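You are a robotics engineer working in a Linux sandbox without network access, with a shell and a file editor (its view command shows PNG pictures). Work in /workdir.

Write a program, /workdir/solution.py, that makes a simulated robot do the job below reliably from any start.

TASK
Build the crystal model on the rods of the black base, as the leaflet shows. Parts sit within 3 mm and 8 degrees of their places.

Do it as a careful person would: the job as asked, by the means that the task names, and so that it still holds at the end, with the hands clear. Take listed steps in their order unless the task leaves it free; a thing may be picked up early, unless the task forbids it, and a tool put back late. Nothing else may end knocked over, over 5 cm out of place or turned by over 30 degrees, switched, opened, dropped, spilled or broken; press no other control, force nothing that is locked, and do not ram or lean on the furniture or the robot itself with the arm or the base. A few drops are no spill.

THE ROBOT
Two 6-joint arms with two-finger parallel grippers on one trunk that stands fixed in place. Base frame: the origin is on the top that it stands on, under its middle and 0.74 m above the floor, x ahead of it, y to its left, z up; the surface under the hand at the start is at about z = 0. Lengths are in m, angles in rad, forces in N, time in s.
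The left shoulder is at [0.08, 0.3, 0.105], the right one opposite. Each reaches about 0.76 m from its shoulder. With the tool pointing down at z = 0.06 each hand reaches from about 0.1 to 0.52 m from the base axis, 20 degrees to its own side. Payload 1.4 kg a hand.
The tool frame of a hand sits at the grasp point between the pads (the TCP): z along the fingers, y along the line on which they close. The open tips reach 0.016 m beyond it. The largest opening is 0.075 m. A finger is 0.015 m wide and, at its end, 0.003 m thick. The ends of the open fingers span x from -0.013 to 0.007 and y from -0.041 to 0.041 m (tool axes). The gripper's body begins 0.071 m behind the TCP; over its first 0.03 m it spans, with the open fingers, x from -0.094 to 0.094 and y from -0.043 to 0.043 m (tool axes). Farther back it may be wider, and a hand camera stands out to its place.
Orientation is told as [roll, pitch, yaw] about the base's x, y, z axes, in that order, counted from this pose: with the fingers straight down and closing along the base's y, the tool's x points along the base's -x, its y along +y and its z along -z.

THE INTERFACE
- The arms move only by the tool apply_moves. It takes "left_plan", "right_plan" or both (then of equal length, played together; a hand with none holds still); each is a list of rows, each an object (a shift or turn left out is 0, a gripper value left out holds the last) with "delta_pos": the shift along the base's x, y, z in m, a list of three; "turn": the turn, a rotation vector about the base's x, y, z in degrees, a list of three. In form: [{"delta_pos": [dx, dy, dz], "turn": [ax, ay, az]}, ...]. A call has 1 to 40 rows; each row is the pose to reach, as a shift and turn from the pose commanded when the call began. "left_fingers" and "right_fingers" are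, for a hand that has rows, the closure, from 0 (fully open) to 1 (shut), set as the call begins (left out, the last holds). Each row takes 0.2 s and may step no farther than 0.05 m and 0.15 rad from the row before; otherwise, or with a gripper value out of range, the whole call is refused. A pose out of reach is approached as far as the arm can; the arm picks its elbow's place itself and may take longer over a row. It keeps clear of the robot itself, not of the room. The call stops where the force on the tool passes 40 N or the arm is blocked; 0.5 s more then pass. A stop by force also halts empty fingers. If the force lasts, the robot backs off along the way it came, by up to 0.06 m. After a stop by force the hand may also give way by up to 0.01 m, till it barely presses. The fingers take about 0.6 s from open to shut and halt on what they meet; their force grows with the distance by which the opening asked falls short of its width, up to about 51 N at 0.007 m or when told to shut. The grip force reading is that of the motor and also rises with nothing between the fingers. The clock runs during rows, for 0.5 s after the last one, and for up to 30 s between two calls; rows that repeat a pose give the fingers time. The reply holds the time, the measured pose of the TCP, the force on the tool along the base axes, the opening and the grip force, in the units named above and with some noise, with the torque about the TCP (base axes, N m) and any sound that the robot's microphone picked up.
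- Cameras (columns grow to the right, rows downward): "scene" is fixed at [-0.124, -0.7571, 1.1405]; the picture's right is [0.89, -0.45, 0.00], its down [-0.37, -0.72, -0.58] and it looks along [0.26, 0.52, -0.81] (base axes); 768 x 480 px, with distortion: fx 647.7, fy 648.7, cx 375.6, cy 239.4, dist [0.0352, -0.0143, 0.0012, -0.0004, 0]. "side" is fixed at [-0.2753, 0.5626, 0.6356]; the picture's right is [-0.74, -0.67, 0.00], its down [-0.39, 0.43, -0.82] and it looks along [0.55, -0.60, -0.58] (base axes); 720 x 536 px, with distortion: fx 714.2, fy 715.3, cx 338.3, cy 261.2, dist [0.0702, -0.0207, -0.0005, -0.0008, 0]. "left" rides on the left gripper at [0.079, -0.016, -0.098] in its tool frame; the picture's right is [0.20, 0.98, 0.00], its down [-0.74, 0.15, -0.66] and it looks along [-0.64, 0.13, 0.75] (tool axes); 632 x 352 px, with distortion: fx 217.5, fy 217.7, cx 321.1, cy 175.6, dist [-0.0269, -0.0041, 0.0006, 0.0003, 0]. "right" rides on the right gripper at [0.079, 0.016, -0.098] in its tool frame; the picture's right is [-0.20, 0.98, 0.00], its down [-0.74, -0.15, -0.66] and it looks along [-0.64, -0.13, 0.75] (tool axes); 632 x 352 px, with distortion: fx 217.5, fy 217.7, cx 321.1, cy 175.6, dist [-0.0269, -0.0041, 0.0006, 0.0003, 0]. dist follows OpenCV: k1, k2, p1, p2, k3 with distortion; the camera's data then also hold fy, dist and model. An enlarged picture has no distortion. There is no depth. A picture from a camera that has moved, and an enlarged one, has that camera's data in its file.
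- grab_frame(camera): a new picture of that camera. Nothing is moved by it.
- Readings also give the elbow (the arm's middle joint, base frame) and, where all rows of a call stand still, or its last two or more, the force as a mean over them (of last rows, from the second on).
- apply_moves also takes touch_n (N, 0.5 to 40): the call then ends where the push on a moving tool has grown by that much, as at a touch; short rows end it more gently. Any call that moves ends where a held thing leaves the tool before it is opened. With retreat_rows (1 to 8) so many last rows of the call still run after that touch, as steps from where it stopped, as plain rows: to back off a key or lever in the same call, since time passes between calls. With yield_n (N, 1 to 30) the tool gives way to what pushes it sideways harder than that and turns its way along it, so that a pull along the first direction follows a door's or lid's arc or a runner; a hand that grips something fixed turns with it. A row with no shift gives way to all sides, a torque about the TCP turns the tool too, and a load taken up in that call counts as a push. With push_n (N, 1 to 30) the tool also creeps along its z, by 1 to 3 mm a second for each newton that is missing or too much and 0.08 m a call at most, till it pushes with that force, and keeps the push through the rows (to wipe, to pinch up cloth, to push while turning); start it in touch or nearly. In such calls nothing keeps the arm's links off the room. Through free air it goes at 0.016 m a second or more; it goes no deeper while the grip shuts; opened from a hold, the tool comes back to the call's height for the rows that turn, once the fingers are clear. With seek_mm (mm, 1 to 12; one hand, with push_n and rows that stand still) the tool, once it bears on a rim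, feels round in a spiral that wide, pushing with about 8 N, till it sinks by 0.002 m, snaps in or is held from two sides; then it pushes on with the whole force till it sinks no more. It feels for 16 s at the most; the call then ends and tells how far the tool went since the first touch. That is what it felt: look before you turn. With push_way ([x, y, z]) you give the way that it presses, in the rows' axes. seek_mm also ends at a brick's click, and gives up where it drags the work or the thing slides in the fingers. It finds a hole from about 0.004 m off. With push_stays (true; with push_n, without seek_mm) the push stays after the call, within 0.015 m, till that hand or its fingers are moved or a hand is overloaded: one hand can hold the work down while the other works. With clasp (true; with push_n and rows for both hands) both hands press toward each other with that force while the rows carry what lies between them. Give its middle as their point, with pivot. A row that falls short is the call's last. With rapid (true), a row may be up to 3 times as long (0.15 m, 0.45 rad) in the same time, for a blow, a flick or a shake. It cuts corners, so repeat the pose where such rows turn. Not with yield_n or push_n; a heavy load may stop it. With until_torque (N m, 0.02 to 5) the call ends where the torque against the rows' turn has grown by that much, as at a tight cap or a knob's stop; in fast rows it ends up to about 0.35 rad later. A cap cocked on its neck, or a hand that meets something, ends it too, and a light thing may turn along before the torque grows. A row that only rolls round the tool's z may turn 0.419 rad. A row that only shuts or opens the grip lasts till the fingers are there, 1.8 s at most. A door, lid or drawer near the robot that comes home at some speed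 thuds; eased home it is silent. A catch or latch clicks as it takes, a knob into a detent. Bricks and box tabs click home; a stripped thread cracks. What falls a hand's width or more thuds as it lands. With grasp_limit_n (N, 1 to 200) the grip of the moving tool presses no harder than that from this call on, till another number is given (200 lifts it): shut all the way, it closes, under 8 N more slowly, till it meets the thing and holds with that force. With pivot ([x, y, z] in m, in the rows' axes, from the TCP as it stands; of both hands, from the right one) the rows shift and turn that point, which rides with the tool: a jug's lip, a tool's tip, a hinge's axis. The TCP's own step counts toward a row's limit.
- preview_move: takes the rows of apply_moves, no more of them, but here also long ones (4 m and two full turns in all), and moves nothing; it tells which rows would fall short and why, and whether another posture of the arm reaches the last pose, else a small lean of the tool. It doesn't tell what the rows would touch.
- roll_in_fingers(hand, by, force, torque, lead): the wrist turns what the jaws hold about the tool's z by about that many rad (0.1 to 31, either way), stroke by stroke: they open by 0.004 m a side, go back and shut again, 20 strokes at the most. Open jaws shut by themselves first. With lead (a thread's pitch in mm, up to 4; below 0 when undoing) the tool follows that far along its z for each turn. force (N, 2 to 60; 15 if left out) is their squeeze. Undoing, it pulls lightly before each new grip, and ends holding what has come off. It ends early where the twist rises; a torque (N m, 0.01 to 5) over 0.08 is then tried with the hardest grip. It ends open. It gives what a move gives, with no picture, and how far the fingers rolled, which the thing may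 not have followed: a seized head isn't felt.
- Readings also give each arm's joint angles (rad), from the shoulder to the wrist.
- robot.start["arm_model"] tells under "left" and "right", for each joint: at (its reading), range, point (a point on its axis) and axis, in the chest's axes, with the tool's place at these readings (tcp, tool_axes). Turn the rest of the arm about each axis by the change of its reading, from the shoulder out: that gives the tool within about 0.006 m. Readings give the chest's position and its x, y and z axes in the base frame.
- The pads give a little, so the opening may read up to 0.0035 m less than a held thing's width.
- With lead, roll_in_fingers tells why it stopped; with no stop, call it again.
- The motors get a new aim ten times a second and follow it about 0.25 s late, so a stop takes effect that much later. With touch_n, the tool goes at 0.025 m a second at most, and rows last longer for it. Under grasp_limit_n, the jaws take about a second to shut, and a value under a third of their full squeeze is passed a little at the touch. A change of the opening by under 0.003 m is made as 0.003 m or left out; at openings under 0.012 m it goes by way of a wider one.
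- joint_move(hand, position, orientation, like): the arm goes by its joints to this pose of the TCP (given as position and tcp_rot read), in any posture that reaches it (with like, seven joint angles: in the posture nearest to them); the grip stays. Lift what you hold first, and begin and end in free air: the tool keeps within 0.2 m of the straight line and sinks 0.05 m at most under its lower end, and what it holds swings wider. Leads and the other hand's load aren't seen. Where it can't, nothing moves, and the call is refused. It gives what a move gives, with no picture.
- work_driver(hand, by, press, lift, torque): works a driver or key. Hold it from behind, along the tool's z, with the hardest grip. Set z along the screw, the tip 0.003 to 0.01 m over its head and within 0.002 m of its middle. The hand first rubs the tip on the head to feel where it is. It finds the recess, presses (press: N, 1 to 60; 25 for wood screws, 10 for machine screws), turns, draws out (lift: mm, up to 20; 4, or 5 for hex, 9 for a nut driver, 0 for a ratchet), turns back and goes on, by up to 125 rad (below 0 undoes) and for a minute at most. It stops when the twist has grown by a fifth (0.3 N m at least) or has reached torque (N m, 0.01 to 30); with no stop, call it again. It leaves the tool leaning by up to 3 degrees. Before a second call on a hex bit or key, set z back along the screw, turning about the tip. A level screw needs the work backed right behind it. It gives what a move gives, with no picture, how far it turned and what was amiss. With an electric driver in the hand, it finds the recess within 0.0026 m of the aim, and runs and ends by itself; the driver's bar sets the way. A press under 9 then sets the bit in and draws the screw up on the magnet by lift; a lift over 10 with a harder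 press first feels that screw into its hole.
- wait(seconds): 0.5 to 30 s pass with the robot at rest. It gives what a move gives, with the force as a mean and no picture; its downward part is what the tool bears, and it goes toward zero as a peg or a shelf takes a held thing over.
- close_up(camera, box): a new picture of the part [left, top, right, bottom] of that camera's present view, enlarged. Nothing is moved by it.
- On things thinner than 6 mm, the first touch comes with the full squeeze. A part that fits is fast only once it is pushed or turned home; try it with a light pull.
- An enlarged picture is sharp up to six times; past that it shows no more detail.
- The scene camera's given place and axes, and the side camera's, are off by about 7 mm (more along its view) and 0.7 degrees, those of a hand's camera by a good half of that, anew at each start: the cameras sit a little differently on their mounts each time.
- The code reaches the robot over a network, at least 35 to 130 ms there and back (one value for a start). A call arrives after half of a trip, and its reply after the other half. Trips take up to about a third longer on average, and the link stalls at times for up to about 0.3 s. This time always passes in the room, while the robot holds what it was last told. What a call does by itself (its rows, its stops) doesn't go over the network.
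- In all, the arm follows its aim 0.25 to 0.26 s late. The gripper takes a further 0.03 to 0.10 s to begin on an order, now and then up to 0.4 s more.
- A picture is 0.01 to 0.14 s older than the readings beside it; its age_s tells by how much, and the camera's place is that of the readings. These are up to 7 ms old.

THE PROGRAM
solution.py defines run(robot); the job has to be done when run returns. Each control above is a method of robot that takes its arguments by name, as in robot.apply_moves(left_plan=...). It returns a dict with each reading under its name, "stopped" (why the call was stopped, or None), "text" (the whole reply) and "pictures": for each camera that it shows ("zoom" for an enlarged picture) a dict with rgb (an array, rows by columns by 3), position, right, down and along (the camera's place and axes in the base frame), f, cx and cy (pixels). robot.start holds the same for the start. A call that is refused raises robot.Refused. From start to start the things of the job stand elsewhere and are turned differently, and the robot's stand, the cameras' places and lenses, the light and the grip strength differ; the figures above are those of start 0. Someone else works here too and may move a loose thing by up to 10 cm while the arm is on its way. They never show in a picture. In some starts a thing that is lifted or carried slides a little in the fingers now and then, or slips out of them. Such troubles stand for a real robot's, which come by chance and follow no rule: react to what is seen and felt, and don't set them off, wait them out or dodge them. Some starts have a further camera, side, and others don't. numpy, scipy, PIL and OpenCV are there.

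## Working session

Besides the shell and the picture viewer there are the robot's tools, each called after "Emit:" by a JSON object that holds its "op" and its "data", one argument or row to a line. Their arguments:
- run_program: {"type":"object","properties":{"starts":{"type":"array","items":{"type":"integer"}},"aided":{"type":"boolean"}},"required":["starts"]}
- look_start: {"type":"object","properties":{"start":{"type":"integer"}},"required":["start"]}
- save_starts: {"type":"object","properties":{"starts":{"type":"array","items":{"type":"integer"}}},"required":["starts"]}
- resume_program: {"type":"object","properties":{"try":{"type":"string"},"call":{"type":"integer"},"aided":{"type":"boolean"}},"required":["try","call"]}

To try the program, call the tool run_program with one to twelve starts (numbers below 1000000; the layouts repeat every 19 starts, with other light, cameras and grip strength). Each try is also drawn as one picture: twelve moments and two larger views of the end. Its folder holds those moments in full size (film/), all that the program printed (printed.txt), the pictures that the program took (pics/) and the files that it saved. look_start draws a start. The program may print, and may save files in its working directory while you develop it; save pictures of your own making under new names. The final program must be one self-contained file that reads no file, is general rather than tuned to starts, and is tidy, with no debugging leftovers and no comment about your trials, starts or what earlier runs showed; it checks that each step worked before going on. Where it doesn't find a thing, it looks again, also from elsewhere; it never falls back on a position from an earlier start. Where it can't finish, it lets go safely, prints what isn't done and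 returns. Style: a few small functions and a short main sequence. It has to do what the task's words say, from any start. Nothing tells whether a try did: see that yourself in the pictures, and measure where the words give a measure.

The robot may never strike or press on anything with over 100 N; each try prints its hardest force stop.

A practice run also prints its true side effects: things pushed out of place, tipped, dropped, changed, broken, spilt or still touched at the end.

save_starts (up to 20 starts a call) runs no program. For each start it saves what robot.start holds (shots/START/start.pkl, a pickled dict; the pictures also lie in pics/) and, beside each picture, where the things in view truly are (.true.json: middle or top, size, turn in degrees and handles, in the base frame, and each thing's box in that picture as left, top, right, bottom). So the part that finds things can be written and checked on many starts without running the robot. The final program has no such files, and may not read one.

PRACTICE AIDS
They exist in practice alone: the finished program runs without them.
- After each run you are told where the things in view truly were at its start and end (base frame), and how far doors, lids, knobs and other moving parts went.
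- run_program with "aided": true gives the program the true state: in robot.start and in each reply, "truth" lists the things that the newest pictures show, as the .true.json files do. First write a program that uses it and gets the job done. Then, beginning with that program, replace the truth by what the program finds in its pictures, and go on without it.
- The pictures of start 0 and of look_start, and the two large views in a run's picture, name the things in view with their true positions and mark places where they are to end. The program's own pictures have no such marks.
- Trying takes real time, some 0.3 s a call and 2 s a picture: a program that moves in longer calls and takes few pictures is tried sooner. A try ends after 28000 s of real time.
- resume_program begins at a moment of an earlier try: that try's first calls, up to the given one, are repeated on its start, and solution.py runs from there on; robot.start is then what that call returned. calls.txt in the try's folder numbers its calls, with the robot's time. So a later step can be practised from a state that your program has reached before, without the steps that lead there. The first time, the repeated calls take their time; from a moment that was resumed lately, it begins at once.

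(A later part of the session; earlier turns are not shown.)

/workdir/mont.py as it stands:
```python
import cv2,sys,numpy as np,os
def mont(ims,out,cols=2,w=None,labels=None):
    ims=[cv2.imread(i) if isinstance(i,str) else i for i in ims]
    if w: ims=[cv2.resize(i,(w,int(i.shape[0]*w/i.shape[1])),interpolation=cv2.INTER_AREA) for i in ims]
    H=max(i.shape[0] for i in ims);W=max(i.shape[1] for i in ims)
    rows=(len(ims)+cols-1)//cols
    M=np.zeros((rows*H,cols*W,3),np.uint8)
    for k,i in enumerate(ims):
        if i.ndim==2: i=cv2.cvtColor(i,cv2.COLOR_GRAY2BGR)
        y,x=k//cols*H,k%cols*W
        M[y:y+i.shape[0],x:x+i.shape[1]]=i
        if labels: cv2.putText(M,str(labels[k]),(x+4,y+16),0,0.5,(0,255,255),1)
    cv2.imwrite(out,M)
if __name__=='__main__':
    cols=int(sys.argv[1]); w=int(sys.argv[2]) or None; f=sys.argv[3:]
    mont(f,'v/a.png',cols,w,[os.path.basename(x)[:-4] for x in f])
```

```bash
cd /workdir && cat src/c_base.py src/d_room.py
```

```text
# ---------------------------------------------------------------- the base

def on_base(base, points):
    """Points of the base, whose pose is [x, y, rise, turn vector], in the room."""
    return points @ turn(base[3:]).T + base[:3]


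def square(half, count=40):
    """Points on the four sides of a square on the plate, and the sides' outward normals."""
    normals = np.repeat([X, Y, -X, -Y], count, axis=0)
    along = np.tile(np.linspace(-0.85, 0.85, count), 4)[:, None]
    return half * (normals + along * np.cross(UP, normals)) + PLATE_TOP * UP, normals


def ridge(profile, width, axis):
    """How clearly each sample is a bright line on a dark ground, from 0 to 1."""
    ground = np.maximum(np.roll(profile, width, axis), np.roll(profile, -width, axis))
    return np.nan_to_num(np.clip((profile - ground) / (profile + 15), 0, 1))


def spot_base(view, around, reach, rise):
    """Rough pose of the base: where four long bright lines make a square on a dark plate."""
    steps = np.arange(-reach - 0.09, reach + 0.09, 0.001)
    found = []
    for yaw in np.radians(np.arange(-45, 45, 3)):
        points = grid(steps, steps, [PLATE_TOP + rise])[:, :, 0] @ about(UP, yaw).T + [*around[:2], 0]
        top = view.at(view.grey, points)
        score = -cv2.blur(np.nan_to_num(top, nan=150), (140, 140)) / 150
        for axis in 0, 1:
            lines = np.minimum(ridge(top, 3, axis), 0.3) / 0.3
            lines = cv2.blur(cv2.dilate(lines, np.ones(np.roll([2, 1], axis))), tuple(np.roll([75, 1], axis)))
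            lines = blur(cv2.dilate(lines, np.ones(np.roll([7, 1], axis))), 2)
            score += np.roll(lines, 44, axis) + np.roll(lines, -44, axis)
        inner = score[90:-90, 90:-90]
        found.append((inner.max(), *points[90:-90, 90:-90].reshape(-1, 3)[inner.argmax(), :2], rise, 0, 0, yaw))
    return np.array(max(found)[1:])


def fit_base(view, base):
    """Pose of the base from its white square, and the share of the square that was seen."""
    points, normals = square(SQUARE_HALF)
    image, start = blur(view.grey, max(0.6, 0.0004 * view.scale(base[:3]))), base
    for reach, run in (40, 25), (30, 25), (15, 9), (6, 1), (6, 1):
        shifts = np.arange(-reach - 14, reach + 15)[:, None] * 0.0002
        across = on_base(base, points[:, None] + shifts * normals[:, None])
        lines = ridge(view.at(image, across), 14, 1)[:, 14:-14]
        if run > 1:
            lines = np.vstack([cv2.blur(np.sqrt(side), (5, run)) for side in np.split(lines, 4)])
        seen = lines.max(1) > 0.08
        weights = np.clip(lines - 0.8 * lines.max(1, keepdims=True), 1e-6, None)[..., None]
        rays = unit((across[:, 14:-14] * weights).sum(1) / weights.sum(1) - view.p)[seen]

        def misses(b):
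            aside = unit(np.cross(rays, np.cross(UP, normals[seen]) @ turn(b[3:]).T))
            return np.r_[((on_base(b, points[seen]) - view.p) * aside).sum(1) * 1000, (b - start) * 3]

        fit = least_squares(misses, base, loss="cauchy", f_scale=reach / 30, x_scale=[1] * 3 + [10] * 3)
        base = fit.x
    return base, (np.abs(fit.fun[:-6]) < 0.35).sum() / len(points)


def sight_base(view, around, reach, rises=(0,)):
    """The base's pose as one view shows it, or None."""
    base, share = max((fit_base(view, spot_base(view, around, reach, rise)) for rise in rises), key=lambda fit: fit[1])
    return base if share > 0.72 else None


def find_fingertips(views):
    """Pixels of the two open fingertips, which stay put while the background changes."""
    stack = np.percentile([v.grey for v in views], 70, axis=0).astype(np.float32)
    tips = []
    for guess in wide_pixels(FINGERTIPS, *views[0].arm.mount(np.zeros(6))):
        corner = guess.astype(int) - [35, 30]
        patch = cv2.resize(stack[corner[1]:, corner[0]:][:70, :70], None, fx=4, fy=4, interpolation=cv2.INTER_CUBIC)
        dark = patch < 0.6 * np.percentile(patch[-60:], 10) + 0.4 * np.median(patch[:100])
        count, labels = cv2.connectedComponents(cv2.morphologyEx(np.uint8(dark), cv2.MORPH_OPEN, np.ones((5, 5))))
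        rows, columns = np.nonzero(labels == 1 + np.bincount(labels[-60:].ravel(), minlength=count)[1:].argmax())
        tips.append(corner + np.array([columns[rows < rows.min() + 8].mean() + 0.5, rows.min()]) / 4 - 0.5)
    return np.array(tips)


def calibrate(arms, sightings, fingertips, base):
    """Fit joint offsets, camera mounts and the base's pose to (view, base as seen in it) pairs."""
    relative = [(v, (b[:3] + 0.05 * turn(b[3:])[:, 2] - v.p) @ v.R, v.R.T @ turn(b[3:])) for v, b in sightings]

    def misses(x):
        errors = dict(zip(arms, x[3:].reshape(2, 12)))
        out = [x[3:] / np.tile([0.04] * 6 + [0.005] * 3 + [0.01] * 3, 2)]
        out += [2 * (wide_pixels(FINGERTIPS, *a.mount(errors[a][6:])) - fingertips[a]).ravel() for a in arms]
        for view, middle, axes in relative:
            p, R = view.arm.camera(view.read + errors[view.arm][:6], errors[view.arm][6:])
            twist = turn_of(R @ axes @ about(UP, -x[2]))
            out += [(p + R @ middle - [x[0], x[1], 0.05]) * 800, twist * 200]
        return np.concatenate(out)

    fit = least_squares(misses, np.r_[base[[0, 1, 5]], np.zeros(24)], loss="soft_l1", x_scale=0.01)
    for arm, error in zip(arms, fit.x[3:].reshape(2, 12)):
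        arm.offsets, arm.mount_error = error[:6], error[6:]
    return np.array([*fit.x[:2], 0, 0, 0, fit.x[2]])


# ---------------------------------------------------------------- keeping clear

CELL, CORNER = 0.002, np.array([-0.3, -0.9])
FLOOR = grid(CORNER[0] + CELL * np.arange(600), CORNER[1] + CELL * np.arange(900))
MARGINS = 0.004, 0.009, 0.018
WALL = 0.73


def turned(points, x, y, yaw):
    """Points on the table in the frame of a thing that stands at x, y, yaw."""
    return (points[..., :2] - [x, y]) @ about(UP, yaw)[:2, :2]


class Scene:
    """What is known of the table, and the two arms over it."""

    def __init__(self, robot):
        self.arms = [Arm(robot, "left", 1), Arm(robot, "right", -1)]
        self.base, self.leaflet, self.boards, self.parts = None, None, [], []

    def other(self, arm):
        return self.arms[arm is self.arms[0]]

    def tip(self, rod):
        return on_base(self.base, ROD_TIPS[rod])

    def relief(self, skip_part=None, skip_rod=None):
        """Height maps of all that stands on the table, widened by each of MARGINS."""
        heights = np.where(FLOOR[..., 0] > WALL, 1, 0).astype(np.float32)
        heights[(FLOOR[..., 0] < 0.01) & (abs(FLOOR[..., 1]) < 0.035)] = 1
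        for pose, half in [(self.base[[0, 1, 5]], PLATE_HALF)] + [(board, BOARD_HALF) for board in self.boards]:
            heights[(abs(turned(FLOOR, *pose)) < half).all(-1)] = BOARD_TOP
        back, aside = np.moveaxis(turned(FLOOR, *self.leaflet), -1, 0)
        slope = np.clip((back + 0.004) / np.tan(LEAFLET_LEAN), 0, LEAFLET_SLANT * np.cos(LEAFLET_LEAN))
        heights = np.maximum(heights, slope * (abs(aside) < LEAFLET_HALF + 0.008), dtype=np.float32)
        posts = [((0.03, 0, 0.12), 0.05), ((0.06, 0.3, 0.13), 0.045), ((0.06, -0.3, 0.13), 0.045)]
        posts += [(self.tip(rod), ROD_RADIUS) for rod in range(5) if rod != skip_rod]
        posts += [post for part in self.parts if part is not skip_part for post in part.posts()]
        for top, radius in posts:
            i, j = np.int32((top[:2] - CORNER) / CELL)
            near = np.s_[max(i - 30, 0):i + 30, max(j - 30, 0):j + 30]
            heights[near] = np.maximum(heights[near], top[2] * (norm(FLOOR[near] - top[:2]) < radius))
        discs = [cv2.getStructuringElement(cv2.MORPH_ELLIPSE, (2 * round(m / CELL) + 1,) * 2) for m in MARGINS]
        return [cv2.dilate(heights, disc) for disc in discs]

    def elbow_room(self, arm, q):
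        """Least gap, for each posture, between the hand and its own upper arm or the other arm."""
        def body(a, angles):
            joints = links(a.side, angles)
            bones = np.concatenate([np.linspace(joints[k], joints[k + 1], 9, axis=1) for k in range(3)], axis=1)
            return placed(a.shape()[::9], *forward(a.side, angles)), bones

        other = self.other(arm)
        (hand, bones), (other_hand, other_bones) = body(arm, q), body(other, other.q[None])
        own = norm(hand[:, :, None] - bones[:, None, :9]).min((1, 2)) - 0.04
        gaps = [cKDTree(theirs[0]).query(mine)[0].min(1) - girth for mine, theirs, girth in
                ((hand, other_hand, 0.03), (hand, other_bones, 0.06), (bones, other_hand, 0.06), (bones, other_bones, 0.08))]
        return np.min([own] + gaps, axis=0)

    def clearance(self, arm, q, heights):
        """For each posture: positive where the arm can pass freely."""
        return np.minimum(headroom(arm.shape(), *forward(arm.side, q), heights) - 0.012, self.elbow_room(arm, q))

    def route(self, arm, goal, heights):
        """Waypoints of a free way to the goal, or None."""
        least = min(0, self.clearance(arm, np.array([arm.q, goal]), heights).min() - 0.003)

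        def free(a, b):
            return self.clearance(arm, np.linspace(a, b, int(abs(a - b).max() / 0.08) + 3), heights).min() > least

        if free(arm.q, goal):
            return [goal]
        detours = arm.q + RNG.uniform(-0.1, 1.1, (400, 1)) * (goal - arm.q)
        detours += RNG.normal([0, -0.6, -0.1, 0, 0, 0], 0.4, (400, 6)) * RNG.uniform(0.2, 1.3, (400, 1))
        detours = detours[arm.reaches(detours)]
        detours = detours[np.argsort(norm(detours - arm.q) + norm(detours - goal))]
        detours = detours[self.clearance(arm, detours, heights) > 0.01][:60]
        for detour in detours:
            if free(arm.q, detour) and free(detour, goal):
                return [detour, goal]
        first = next((d for d in detours[::-1] if free(arm.q, d)), None)
        second = next((d for d in detours[::-1] if first is not None and free(d, goal) and free(first, d)), None)
        return None if second is None else [first, second, goal]

    def go(self, arm, *goals):
        """Move the arm to the first of these postures that it has a way to."""
        heights = self.relief()[-1]
        for goal in goals:
            waypoints = self.route(arm, goal, heights)
            if waypoints:
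                return arm.travel(waypoints)
        raise Trouble(f"no free way for the {arm.name} arm")

    def park(self, arm):
        if abs(arm.q - parked(arm)).max() > 0.1:
            self.go(arm, parked(arm))

    def viewpoints(self, arm, target, distances, rows=(45, 85), count=3000):
        """Free postures from which the hand camera has the target in clear view, and its sight lines."""
        place, axes = arm.mount(arm.mount_error)
        R = turn(RNG.normal(0, 0.2, (count, 3))) @ hand_axes(RNG.uniform(-2.5, 2.5, count), RNG.uniform(-0.4, 1, count))
        pixels = RNG.uniform([210, rows[0]], [430, rows[1]], (count, 2))
        sights = R @ axes @ unit(np.c_[(pixels - CENTRE) / FOCAL, np.ones(count)])[..., None]
        q = inverse(arm.side, target - sights[..., 0] * RNG.uniform(*distances, (count, 1)) - R @ place, R)
        keep = np.flatnonzero(arm.reaches(q))[:300]
        keep = keep[self.clearance(arm, q[keep], self.relief()[-1]) > 0.01] if len(keep) else keep
        return q[keep], sights[keep, :, 0]


def parked(arm):
    return np.array([0.7 * arm.side, -0.15, 1.55, 1.25, 0, 0])


def headroom(shape, p, R, heights):
    """How far each pose of a hand could sink before it touches; fingertips may come closest."""
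    points = placed(shape, p, R)
    cells = np.clip(np.int32((points[..., :2] - CORNER) / CELL + 0.5), 0, np.array(heights.shape) - 1)
    berth = np.clip(0.15 * (0.016 - shape[:, 2]), 0, 0.008)
    return (points[..., 2] - berth - heights[cells[..., 0], cells[..., 1]]).min(-1)
```

```bash
cd /workdir && cat src/e_setup.py src/f_parts.py
```

```text
# ---------------------------------------------------------------- getting to know the table

def first_look(scene):
    """Draw both hands back and up, and find the base roughly."""
    for arm in scene.arms:
        arm.travel([np.r_[arm.q[0], parked(arm)[1:]], parked(arm)])
    for arm, heading in [(a, h) for h in (0.7, 0.45, 1.0) for a in scene.arms]:
        arm.travel([np.array([-heading * arm.side, -0.25, 1.68, 1.45, 0, 0])])
        base = sight_base(arm.look(grid([0.2, 0.52], [-0.17, 0.22], [0]).reshape(-1, 3)), [0.35, 0.03], 0.2, RISES)
        arm.travel([parked(arm)])
        if base is not None:
            return base * [1, 1, 0, 0, 0, 1]
    raise Trouble("the base was not found")


RISES = -0.02, 0, 0.02


def calibrate_on_base(scene):
    """Look at the base from varied postures of both arms; gives the wide views taken on the way."""
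    sightings, wide = [], []
    for arm in scene.arms:
        q, sights = scene.viewpoints(arm, scene.base[:3], (0.22, 0.36), count=6000)
        q, visited, seen = q[sights[:, 2] < -0.62], [arm.q], 0
        while seen < 7 and len(visited) < 15:
            novelty = np.min([norm((q - v) * [2, 1, 1, 1.5, 1.5, 0.6]) for v in visited], axis=0)
            scene.go(arm, *q[np.argsort(-novelty)[:8]])
            visited.append(arm.q)
            wide.append(arm.look())
            view = arm.look(on_base(scene.base, square(PLATE_HALF, 2)[0]), border=25)
            base = sight_base(view, scene.base, 0.06, RISES)
            if base is not None:
                sightings.append((view, base))
                seen += 1
        if seen < 4:
            raise Trouble(f"the {arm.name} camera could not make out the base")
        scene.park(arm)
    tips = {arm: find_fingertips([v for v in wide if v.arm is arm]) for arm in scene.arms}
    scene.base = calibrate(scene.arms, sightings, tips, scene.base)
    for view in wide:
        view.place()
    return wide


def find_leaflet(views, base):
    """x, y and yaw of the middle of the leaflet's foot: the plane on which all views agree."""
    def sheet(x, yaw, aside, slant):
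        return grid([0], aside, slant)[0] @ (about(UP, yaw) @ about(Y, LEAFLET_LEAN)).T + [x, base[1], 0]

    def agreement(x, yaw):
        points = sheet(x, yaw, np.arange(-0.2, 0.2, 0.008), np.arange(0.03, 0.25, 0.008))
        values = np.nan_to_num([view.at(texture, points) for view, texture in zip(views, textures)])
        return (values.sum(0) ** 2 - (values ** 2).sum(0)).mean()

    shades = [np.log(v.grey + 20) for v in views]
    textures = [v.past_hand(np.tanh(6 * (blur(s, 1.5) - blur(s, 6)))) for v, s in zip(views, shades)]
    best = np.array([base[0] + 0.17, 0])
    for count, step in (10, 1), (4, 0.25):
        steps = np.arange(-count, count + 1) * step
        best = max(best + grid(0.012 * steps, 0.06 * steps).reshape(-1, 2), key=lambda pose: agreement(*pose))
    aside = np.arange(-0.45, 0.45, 0.003)
    shade = mosaic(views, [s - np.median(s) for s in shades], sheet(*best, aside, np.arange(0.03, 0.28, 0.005)))
    upper, lower = shade[:, 28:].mean(1), shade[:, :16].mean(1)
    fit = np.convolve(upper, np.ones(140), "same") - 0.5 * np.convolve(lower, np.r_[np.zeros(106), np.ones(30), np.zeros(4)], "same")
    return np.r_[sheet(*best, [aside[fit.argmax()]], [0])[0, 0, :2], best[1]]


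def mosaic(views, images, points):
    """What most views show at the points."""
    values = np.ma.masked_invalid([v.at(v.past_hand(image), points) for v, image in zip(views, images)])
    return np.ma.median(values, axis=0).filled(0)


def survey(scene, spots):
    """Wide views from above of the spots on the table."""
    views = []
    for arm in scene.arms:
        scene.park(scene.other(arm))
        for spot in [s for s in spots if (s[1] > 0) == (arm.side > 0)]:
            q, sights = scene.viewpoints(arm, spot, (0.22, 0.34))
            scene.go(arm, *q[np.argsort(sights[:, 2] + 0.06 * norm(q - arm.q))[:8]])
            views.append(arm.look())
    return views


def whole_table(scene):
    rows = np.array([-0.05, 0.13]) + scene.base[0] - 0.04
    return [np.array([x, y * side, 0]) for side in (1, -1) for x, ys in zip(rows, ((0.5, 0.3, 0.1), (0.1, 0.3, 0.5))) for y in ys]


# ---------------------------------------------------------------- seeing the parts

class Kind:
    """A sort of part: a ball or a tube with a bore along its axis, and a measure of its colour."""

    def __init__(self, name, count, radius, length, tint, contrast):
        self.name, self.count, self.radius, self.half = name, count, radius, length / 2
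        self.tint, self.contrast = tint, contrast
        self.ball = length < 3 * radius


GREEN = Kind("green ball", 8, 0.017, 0.033, lambda r, g, b: (g - np.maximum(r, b)) / (g + 25), 0.4)
PURPLE = Kind("purple ball", 1, 0.0155, 0.030, lambda r, g, b: ((r + 2 * b) / 3 - g) / (b + 25), 0.5)
ORANGE = Kind("orange spacer", 1, 0.0065, 0.047, lambda r, g, b: (2 * r - g - b) / (2 * r + 40), 0.3)
WHITE = Kind("white spacer", 4, 0.0065, 0.057, lambda r, g, b: np.log(b + 20) - 0.5 * np.log(r + 20), 0.3)
KINDS = ORANGE, PURPLE, GREEN, WHITE
BORE = 0.0035


class Part:
    def __init__(self, kind, centre, axis=UP):
        self.kind, self.centre, self.axis = kind, centre, axis
        self.rod, self.failures = None, 0

    def spine(self, count=9):
        return self.centre + np.linspace(-1, 1, count)[:, None] * self.axis * self.kind.half * (not self.kind.ball)

    def posts(self):
        top = self.kind.radius * (1 if self.kind.ball else norm(self.axis[:2]))
        return [(point + top * UP, self.kind.radius) for point in self.spine(1 if self.kind.ball else 9)]

    def box(self, slack):
        return (self.spine(2)[:, None] + shell([-1] * 3, [1] * 3, 3) * (self.kind.radius + slack) * 0.8).reshape(-1, 3)


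def search(score, starts, spread, rounds, count=500):
    """Maximise score(trials, scale) by breeding from the best trials at a shrinking scale."""
    for k in range(rounds):
        scale, size = 0.65 ** k, count if k else 4 * count
        a, b, c = starts[RNG.integers(len(starts), size=(3, size))]
        trials = np.vstack([starts, a + 0.4 * (b - c) * (k > 2) + RNG.normal(size=a.shape) * spread * scale])
        scores = score(trials, scale)
        starts = trials[np.argsort(-scores)[:25]]
    return starts[0], scores.max()


def layer(view, kind, width):
    """The picture as it is compared across outlines: a kind's tint, or else colours on a log scale."""
    image = blur(view.rgb, max(0.5, 0.7 * width))
    return kind.tint(*np.moveaxis(image, -1, 0)) / kind.contrast if kind else np.log(image + 20)


def outline(kind, centre, axis, eye):
    """Points on the outlines of parts as the eye sees them, and the outward normals there."""
    centre, axis = centre[:, None], axis[:, None]
    sight, angle = unit(centre - eye), np.linspace(0.1, 2 * np.pi + 0.1, 32 if kind.ball else 16, endpoint=False)[:, None]
    side = unit(np.cross(UP + 0.01 * X if kind.ball else axis, sight))
    along = np.cross(sight, side)
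    if kind.ball:
        normals = np.cos(angle) * side + np.sin(angle) * along
        return centre + normals * kind.radius / np.sqrt(1 - (kind.radius / norm(centre - eye)[..., None]) ** 2), normals
    facing = (axis * sight).sum(-1, keepdims=True)
    depth = np.cross(axis, side) * np.sign(facing)
    ends = centre + np.sign(np.sin(angle)) * kind.half * axis + kind.radius * (np.cos(angle) * side - np.sin(angle) * depth)
    hand, place = grid([-1, 1], np.linspace(-0.95, 0.95, 14)).reshape(-1, 2).T[..., None]
    flanks = centre + place * kind.half * axis + hand * kind.radius * side
    normals = unit(np.cos(angle) * abs(facing) * side + np.sin(angle) * along)
    return np.hstack([ends, flanks]), np.hstack([normals, hand * side])


def edge_evidence(view, image, points, normals, width):
    """0 to 1: how well edges follow an outline. For a tint, the inside has to be the stronger."""
    step = np.nan_to_num(view.at(image, points - width * normals) - view.at(image, points + width * normals))
    step = 4 * norm(step) if image.ndim == 3 else np.maximum(3 * step, 0)
    return (step / (step + 1)).mean(-1)


def hole_evidence(view, shade, kind, centre, axis):
    """0 to 1: how clearly the near end of the bore shows as a dark disc with a brighter rim."""
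    facing = (axis * unit(view.p - centre)).sum(-1, keepdims=True)
    end = (centre + np.sign(facing) * kind.half * axis)[:, None]
    side, angle = unit(np.cross(axis, [0.6, 0.7, 0.1]))[:, None], np.arange(12)[:, None] * np.pi / 6
    ring = np.cos(angle) * side + np.sin(angle) * np.cross(axis[:, None], side)
    step = np.nan_to_num(view.at(shade, end + 1.45 * BORE * ring) - view.at(shade, end + 0.7 * BORE * ring))
    return np.clip(step / 0.5, -0.5, 1).mean(-1) * np.clip(abs(facing[:, 0]) / 0.25, 0, 1)


def evidence(view, kind, centre, axis, width):
    """How well parts at these poses explain the view, at a coarseness of width."""
    pixels = width * view.scale(centre[0])
    points, normals = outline(kind, centre, axis, view.p)
    if kind.ball:
        return edge_evidence(view, layer(view, kind, pixels), points, normals, width)
    colours = layer(view, None, pixels)
    holes = hole_evidence(view, colours.max(-1), kind, centre, axis)
    tinted = edge_evidence(view, layer(view, kind, pixels), points, normals, width)
    return 0.5 * edge_evidence(view, colours, points, normals, width) + 0.25 * tinted + 0.25 * holes


def fit_part(view, kind, starts, reach, swing, penalty=None):
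    """Centre, axis and score of the best pose near the starts, which are rows of centre and axis."""
    def score(poses, scale):
        width = max(0.5 * reach * scale, 0.0003, 0.8 / view.scale(poses[0, :3]))
        centre, axis = poses[:, :3], unit(poses[:, 3:])
        return evidence(view, kind, centre, axis, min(width, 0.003)) - (penalty(centre, axis) if penalty else 0)

    pose, value = search(score, starts, np.repeat([reach, swing], 3) * 0.6, 10)
    return pose[:3], unit(pose[3:]) * (1 if pose[5] >= 0 else -1), value


def fit_bore(view, kind, centre, axis, swing):
    """Direction of a ball's bore, and how clearly it shows."""
    shade = layer(view, None, 0.0004 * view.scale(centre)).max(-1)
    best, value = search(lambda axes, scale: hole_evidence(view, shade, kind, centre, unit(axes)), axis[None], swing, 8)
    return unit(best) * (1 if best[2] >= 0 else -1), value


def resting_poses(kind, point, eye):
    """Ways for a part to stand or lie on the table or a board so that it is seen at the point."""
    poses = []
    for floor in 0, BOARD_TOP:
        def level(z):
            return point + (eye - point) * (z - point[2]) / (eye[2] - point[2])
        poses += [np.r_[level(floor + kind.half), UP]] * 6
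        for yaw in np.arange(0, np.pi, 0.26) if not kind.ball else ():
            poses.append(np.r_[level(floor + kind.radius), np.cos(yaw), np.sin(yaw), 0])
    return np.array(poses)


def hovering(kind):
    """Penalty for poses in which a part would not rest on the table or a board."""
    def penalty(centre, axis):
        drop = kind.half if kind.ball else kind.half * abs(axis[:, 2]) + kind.radius * norm(axis[:, :2])
        return 15 * np.maximum(abs(centre[:, 2] - drop - BOARD_TOP / 2) - BOARD_TOP / 2 - 0.003, 0)
    return penalty


def consensus(scene, views, images, height):
    """Table points at a height, and the mean of the images there, weighted by how well each view sees them."""
    points = grid(np.arange(0.05, 0.7, 0.002), np.arange(-0.66, 0.66, 0.002), [height])[:, :, 0]
    total, weights = 0, 0.1
    for view, image in zip(views, images):
        values, sight = view.at(view.past_hand(image), points), view.p - points
        weight = (0.3 * sight[..., 2] / norm(sight) ** 2) ** 2 * np.isfinite(values)
        total, weights = total + np.nan_to_num(values) * weight, weights + weight
    back, aside = np.moveaxis(turned(points, *scene.leaflet), -1, 0)
    return points, total / weights * ((back < -0.002) | (abs(aside) > LEAFLET_HALF + 0.005))


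def peaks(points, values, apart, count):
    """The highest places of a map, no two closer than apart."""
    values, found = values.copy(), []
    for _ in range(count):
        best = np.unravel_index(values.argmax(), values.shape)
        found.append((values[best], points[best]))
        values[norm(points - points[best]) < apart] = -np.inf
    return found


def find_boards(scene, views):
    """x, y and yaw of the wooden boards."""
    wood = [np.clip(6 * (v.rgb[..., 0] - v.rgb[..., 1]) / (v.rgb[..., 0] + 20) - 0.3, 0, 0.6) / 0.6 for v in views]
    points, share = consensus(scene, views, wood, BOARD_TOP)
    offsets, boards = grid(*[np.arange(-75, 76) * 0.002] * 2), []
    yaws = np.radians(np.arange(-90, 90, 2))
    masks = [(abs(turned(offsets, 0, 0, yaw)) < BOARD_HALF).all(-1) for yaw in yaws]
    scores = np.array([cv2.filter2D(np.float32(share), -1, mask / mask.sum(), borderType=cv2.BORDER_CONSTANT) for mask in masks])
    poses = np.dstack([points[..., :2], yaws[scores.argmax(0)] / 1000])
    return [pose * [1, 1, 1000] for score, pose in peaks(poses, scores.max(0), 0.2, 2) if score > 0.5]


def candidates(scene, views, kind):
    """Places where parts of a kind seem to be, the likeliest first, each with its score."""
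    size = np.ones((55, 55) if kind.ball else (25, 25))
    images = [np.minimum(cv2.morphologyEx(layer(v, kind, 0), cv2.MORPH_TOPHAT, size), 1) for v in views]
    found = []
    for height in [0.022] if kind.ball else [0.012, 2 * kind.half, 2 * kind.half + BOARD_TOP]:
        points, share = consensus(scene, views, images, height)
        found += peaks(points, blur(share, 0.5 * kind.radius / 0.002), 0.028, kind.count + 6)
    return sorted(found, key=lambda f: -f[0])
```

```bash
cd /workdir && cat src/z_dev.py dv.py x1.py build.sh; ls runs old | head -80
```

```text
# ================================================================ development only
import pickle as _pk, time as _time, traceback as _tb
np.set_printoptions(precision=4, suppress=True, linewidth=220)
class Proxy:
    def __init__(s, robot): s.r = robot; s.start = robot.start; s.Refused = robot.Refused; s.n = 0; s.truth = robot.start.get('truth'); s.t = 0; s.last = robot.start; s.calls = []
    def __getattr__(s, name):
        def call(**k):
            s.n += 1
            r = getattr(s.r, name)(**k)
            if r.get('truth') and r.get('pictures'): s.truth = r['truth']
            if 'time_s' in r: s.t = r['time_s']
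            if 'left_position' in r: s.last = r
            if r.get('stopped'): say('STOPPED', r['stopped'])
            if 'sound' in r.get('text', '').lower() or 'heard' in r.get('text', '').lower(): say('SOUND', [l for l in r['text'].split('\n') if 'sound' in l.lower() or 'heard' in l.lower()])
            for p in r.get('pictures', {}).values(): p['call'] = s.n; p['truth'] = r.get('truth')
            s.calls.append((s.n, name, k, {a: (b if a != 'pictures' else {c: {x: y for x, y in p.items() if x != 'rgb'} for c, p in b.items()}) for a, b in r.items()}))
            return r
        return call
PX = None; EVENTS = []; _T0 = _time.time()
def say(*a):
    with open('out.txt', 'a') as f: print(f'[{PX.n} {PX.t:.0f}s cpu{_time.process_time():.0f} real{_time.time()-_T0:.0f}]', *a, file=f)
_vi = View.__init__
def _view_init(s, arm, picture):
    _vi(s, arm, picture); s.meta = {k: v for k, v in picture.items() if k != 'rgb'}
View.__init__ = _view_init
def _flat(o):
    if isinstance(o, View): return dict(VIEW=o.meta, arm=o.arm.name, opening=o.opening, p=o.p.copy(), R=o.R.copy())
    if isinstance(o, Arm): return dict(ARM=o.name, q=o.q, offsets=o.offsets, mount=o.mount_error, opening=o.opening)
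    if isinstance(o, (list, tuple)): return [_flat(a) for a in o]
    if isinstance(o, dict): return {k: _flat(a) for k, a in o.items()}
    if isinstance(o, np.ndarray): return o.copy()
    if type(o).__name__ in ('Part', 'Scene'): return {'TYPE': type(o).__name__, **_flat(vars(o))}
    if type(o).__name__ == 'Kind': return o.name
    return o
def event(tag, **k): EVENTS.append(dict(tag=tag, call=PX.n, t=PX.t, **_flat(k)))
def dump(): _pk.dump(dict(events=EVENTS, calls=PX.calls, start={k: v for k, v in PX.start.items() if k != 'pictures'}), open('log.pkl', 'wb'))
def wrap(main):
    def run(robot):
        global PX
        PX = Proxy(robot)
        try: main(PX)
        except Exception: say(_tb.format_exc()); print(_tb.format_exc()[-600:])
        finally: say('end'); dump()
    return run
import pickle,time,sys,glob,os
for f in sorted(glob.glob('/workdir/src/[a-y]_*.py')): exec(compile(open(f).read(),f,'exec'))
from mont import mont
np.set_printoptions(precision=4,suppress=True,linewidth=200)
class Fake: pass
def img(v,k=1): 
    a=np.ascontiguousarray(v.rgb[...,::-1].clip(0,255).astype(np.uint8)); return a if k==1 else cv2.resize(a,None,fx=k,fy=k,interpolation=cv2.INTER_CUBIC)
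def dots(im,v,P,col=(0,0,255),k=1,r=0):
    for u in v.pixels(np.reshape(P,(-1,3))):
        if np.abs(u).max()<5000: cv2.circle(im,tuple(int(round(a)) for a in (u+0.5)*k-0.5),r,col,-1)
    return im
import json
class Log:
    def __init__(s,run):
        s.dir=run if os.path.isdir(run) else glob.glob(f'/workdir/runs/{run}*')[0]
        d=pickle.load(open(s.dir+'/log.pkl','rb')); s.events=d['events']; s.calls=d['calls']; s.start=d['start']
        s.n=int(s.dir.split('start')[1].strip('/')); rb=Fake(); rb.start=s.start; s.scene=Scene(rb); s.arm={a.name:a for a in s.scene.arms}
        s.files=dict(zip([c[0] for c in s.calls if c[3].get('pictures')],[f for f in sorted(glob.glob(s.dir+'/pics/*.png'),key=lambda f:int(os.path.basename(f).split('_')[0])) if not os.path.basename(f).startswith('000')]))
        s.truth0={}
        for f in glob.glob(f'/workdir/shots/{s.n%19}/pics/*.true.json'):
            for t in json.load(open(f))['things']: s.truth0[(t['name'],tuple(t['centre']))]=t
        s.truth0=list(s.truth0.values())
        for e in s.events:
            if 'scene' in e: s.use(e); break
    def use(s,e):
        c=e['scene']; s.scene.base=c['base']; s.scene.leaflet=c['leaflet']; s.scene.boards=c['boards']
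        for a in c['arms']:
            A=s.arm[a['ARM']]; A.offsets=a['offsets']; A.mount_error=a['mount']; A.read=a['q']-a['offsets']; A.opening=a['opening']
        s.scene.parts=[s.part(p) for p in c['parts']]
    def part(s,p):
        P=Part.__new__(Part); P.__dict__.update({k:v for k,v in p.items() if k!='TYPE'}); P.kind={k.name:k for k in KINDS}[p['kind']]; return P
    def view(s,d,logged=False):
        m=d['VIEW']; f=[s.files[m['call']]]
        a=s.arm[d['arm']]; a.opening=d['opening']; v=View(a,dict(m,rgb=cv2.imread(f[0])[...,::-1].copy())); v.meta=m; v.truth=m.get('truth')
        if logged: v.p,v.R=d['p'],d['R']
        return v
    def ev(s,tag): return [e for e in s.events if e['tag']==tag]
PICOFF=0
def main(robot):
    scene = Scene(robot)
    scene.base = first_look(scene); say('base', scene.base)
    scene.leaflet = scene.base[[0, 1, 2]] + [0.05, 0, 0]
    wide = calibrate_on_base(scene); say('base', scene.base, *[(np.degrees(a.offsets).round(1), (a.mount_error*1000).round(1)) for a in scene.arms])
    scene.leaflet = find_leaflet(wide, scene.base); say('leaflet', scene.leaflet)
    event('cal', scene=scene, views=wide)
    views = survey(scene, whole_table(scene))
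    event('survey', scene=scene, views=views)
run = wrap(main)
#!/bin/sh
cd /workdir && cat src/[a-y]_*.py src/z_dev.py $1 > solution.py && python3 -c "import solution"
old:
e1.py
e2.py
e3.py
kin.py
t1.py
t10.py
t11.py
t12.py
t13.py
t2.py
t3.py
t4.py
t5.py
t6.py
t7.py
t8.py
t9.py

runs:
002_start6
003_start6
004_start24
004_start32
005_start32
005_start40
006_start32
007_start24
008_start19
008_start20
008_start21
008_start22
008_start23
008_start26
```

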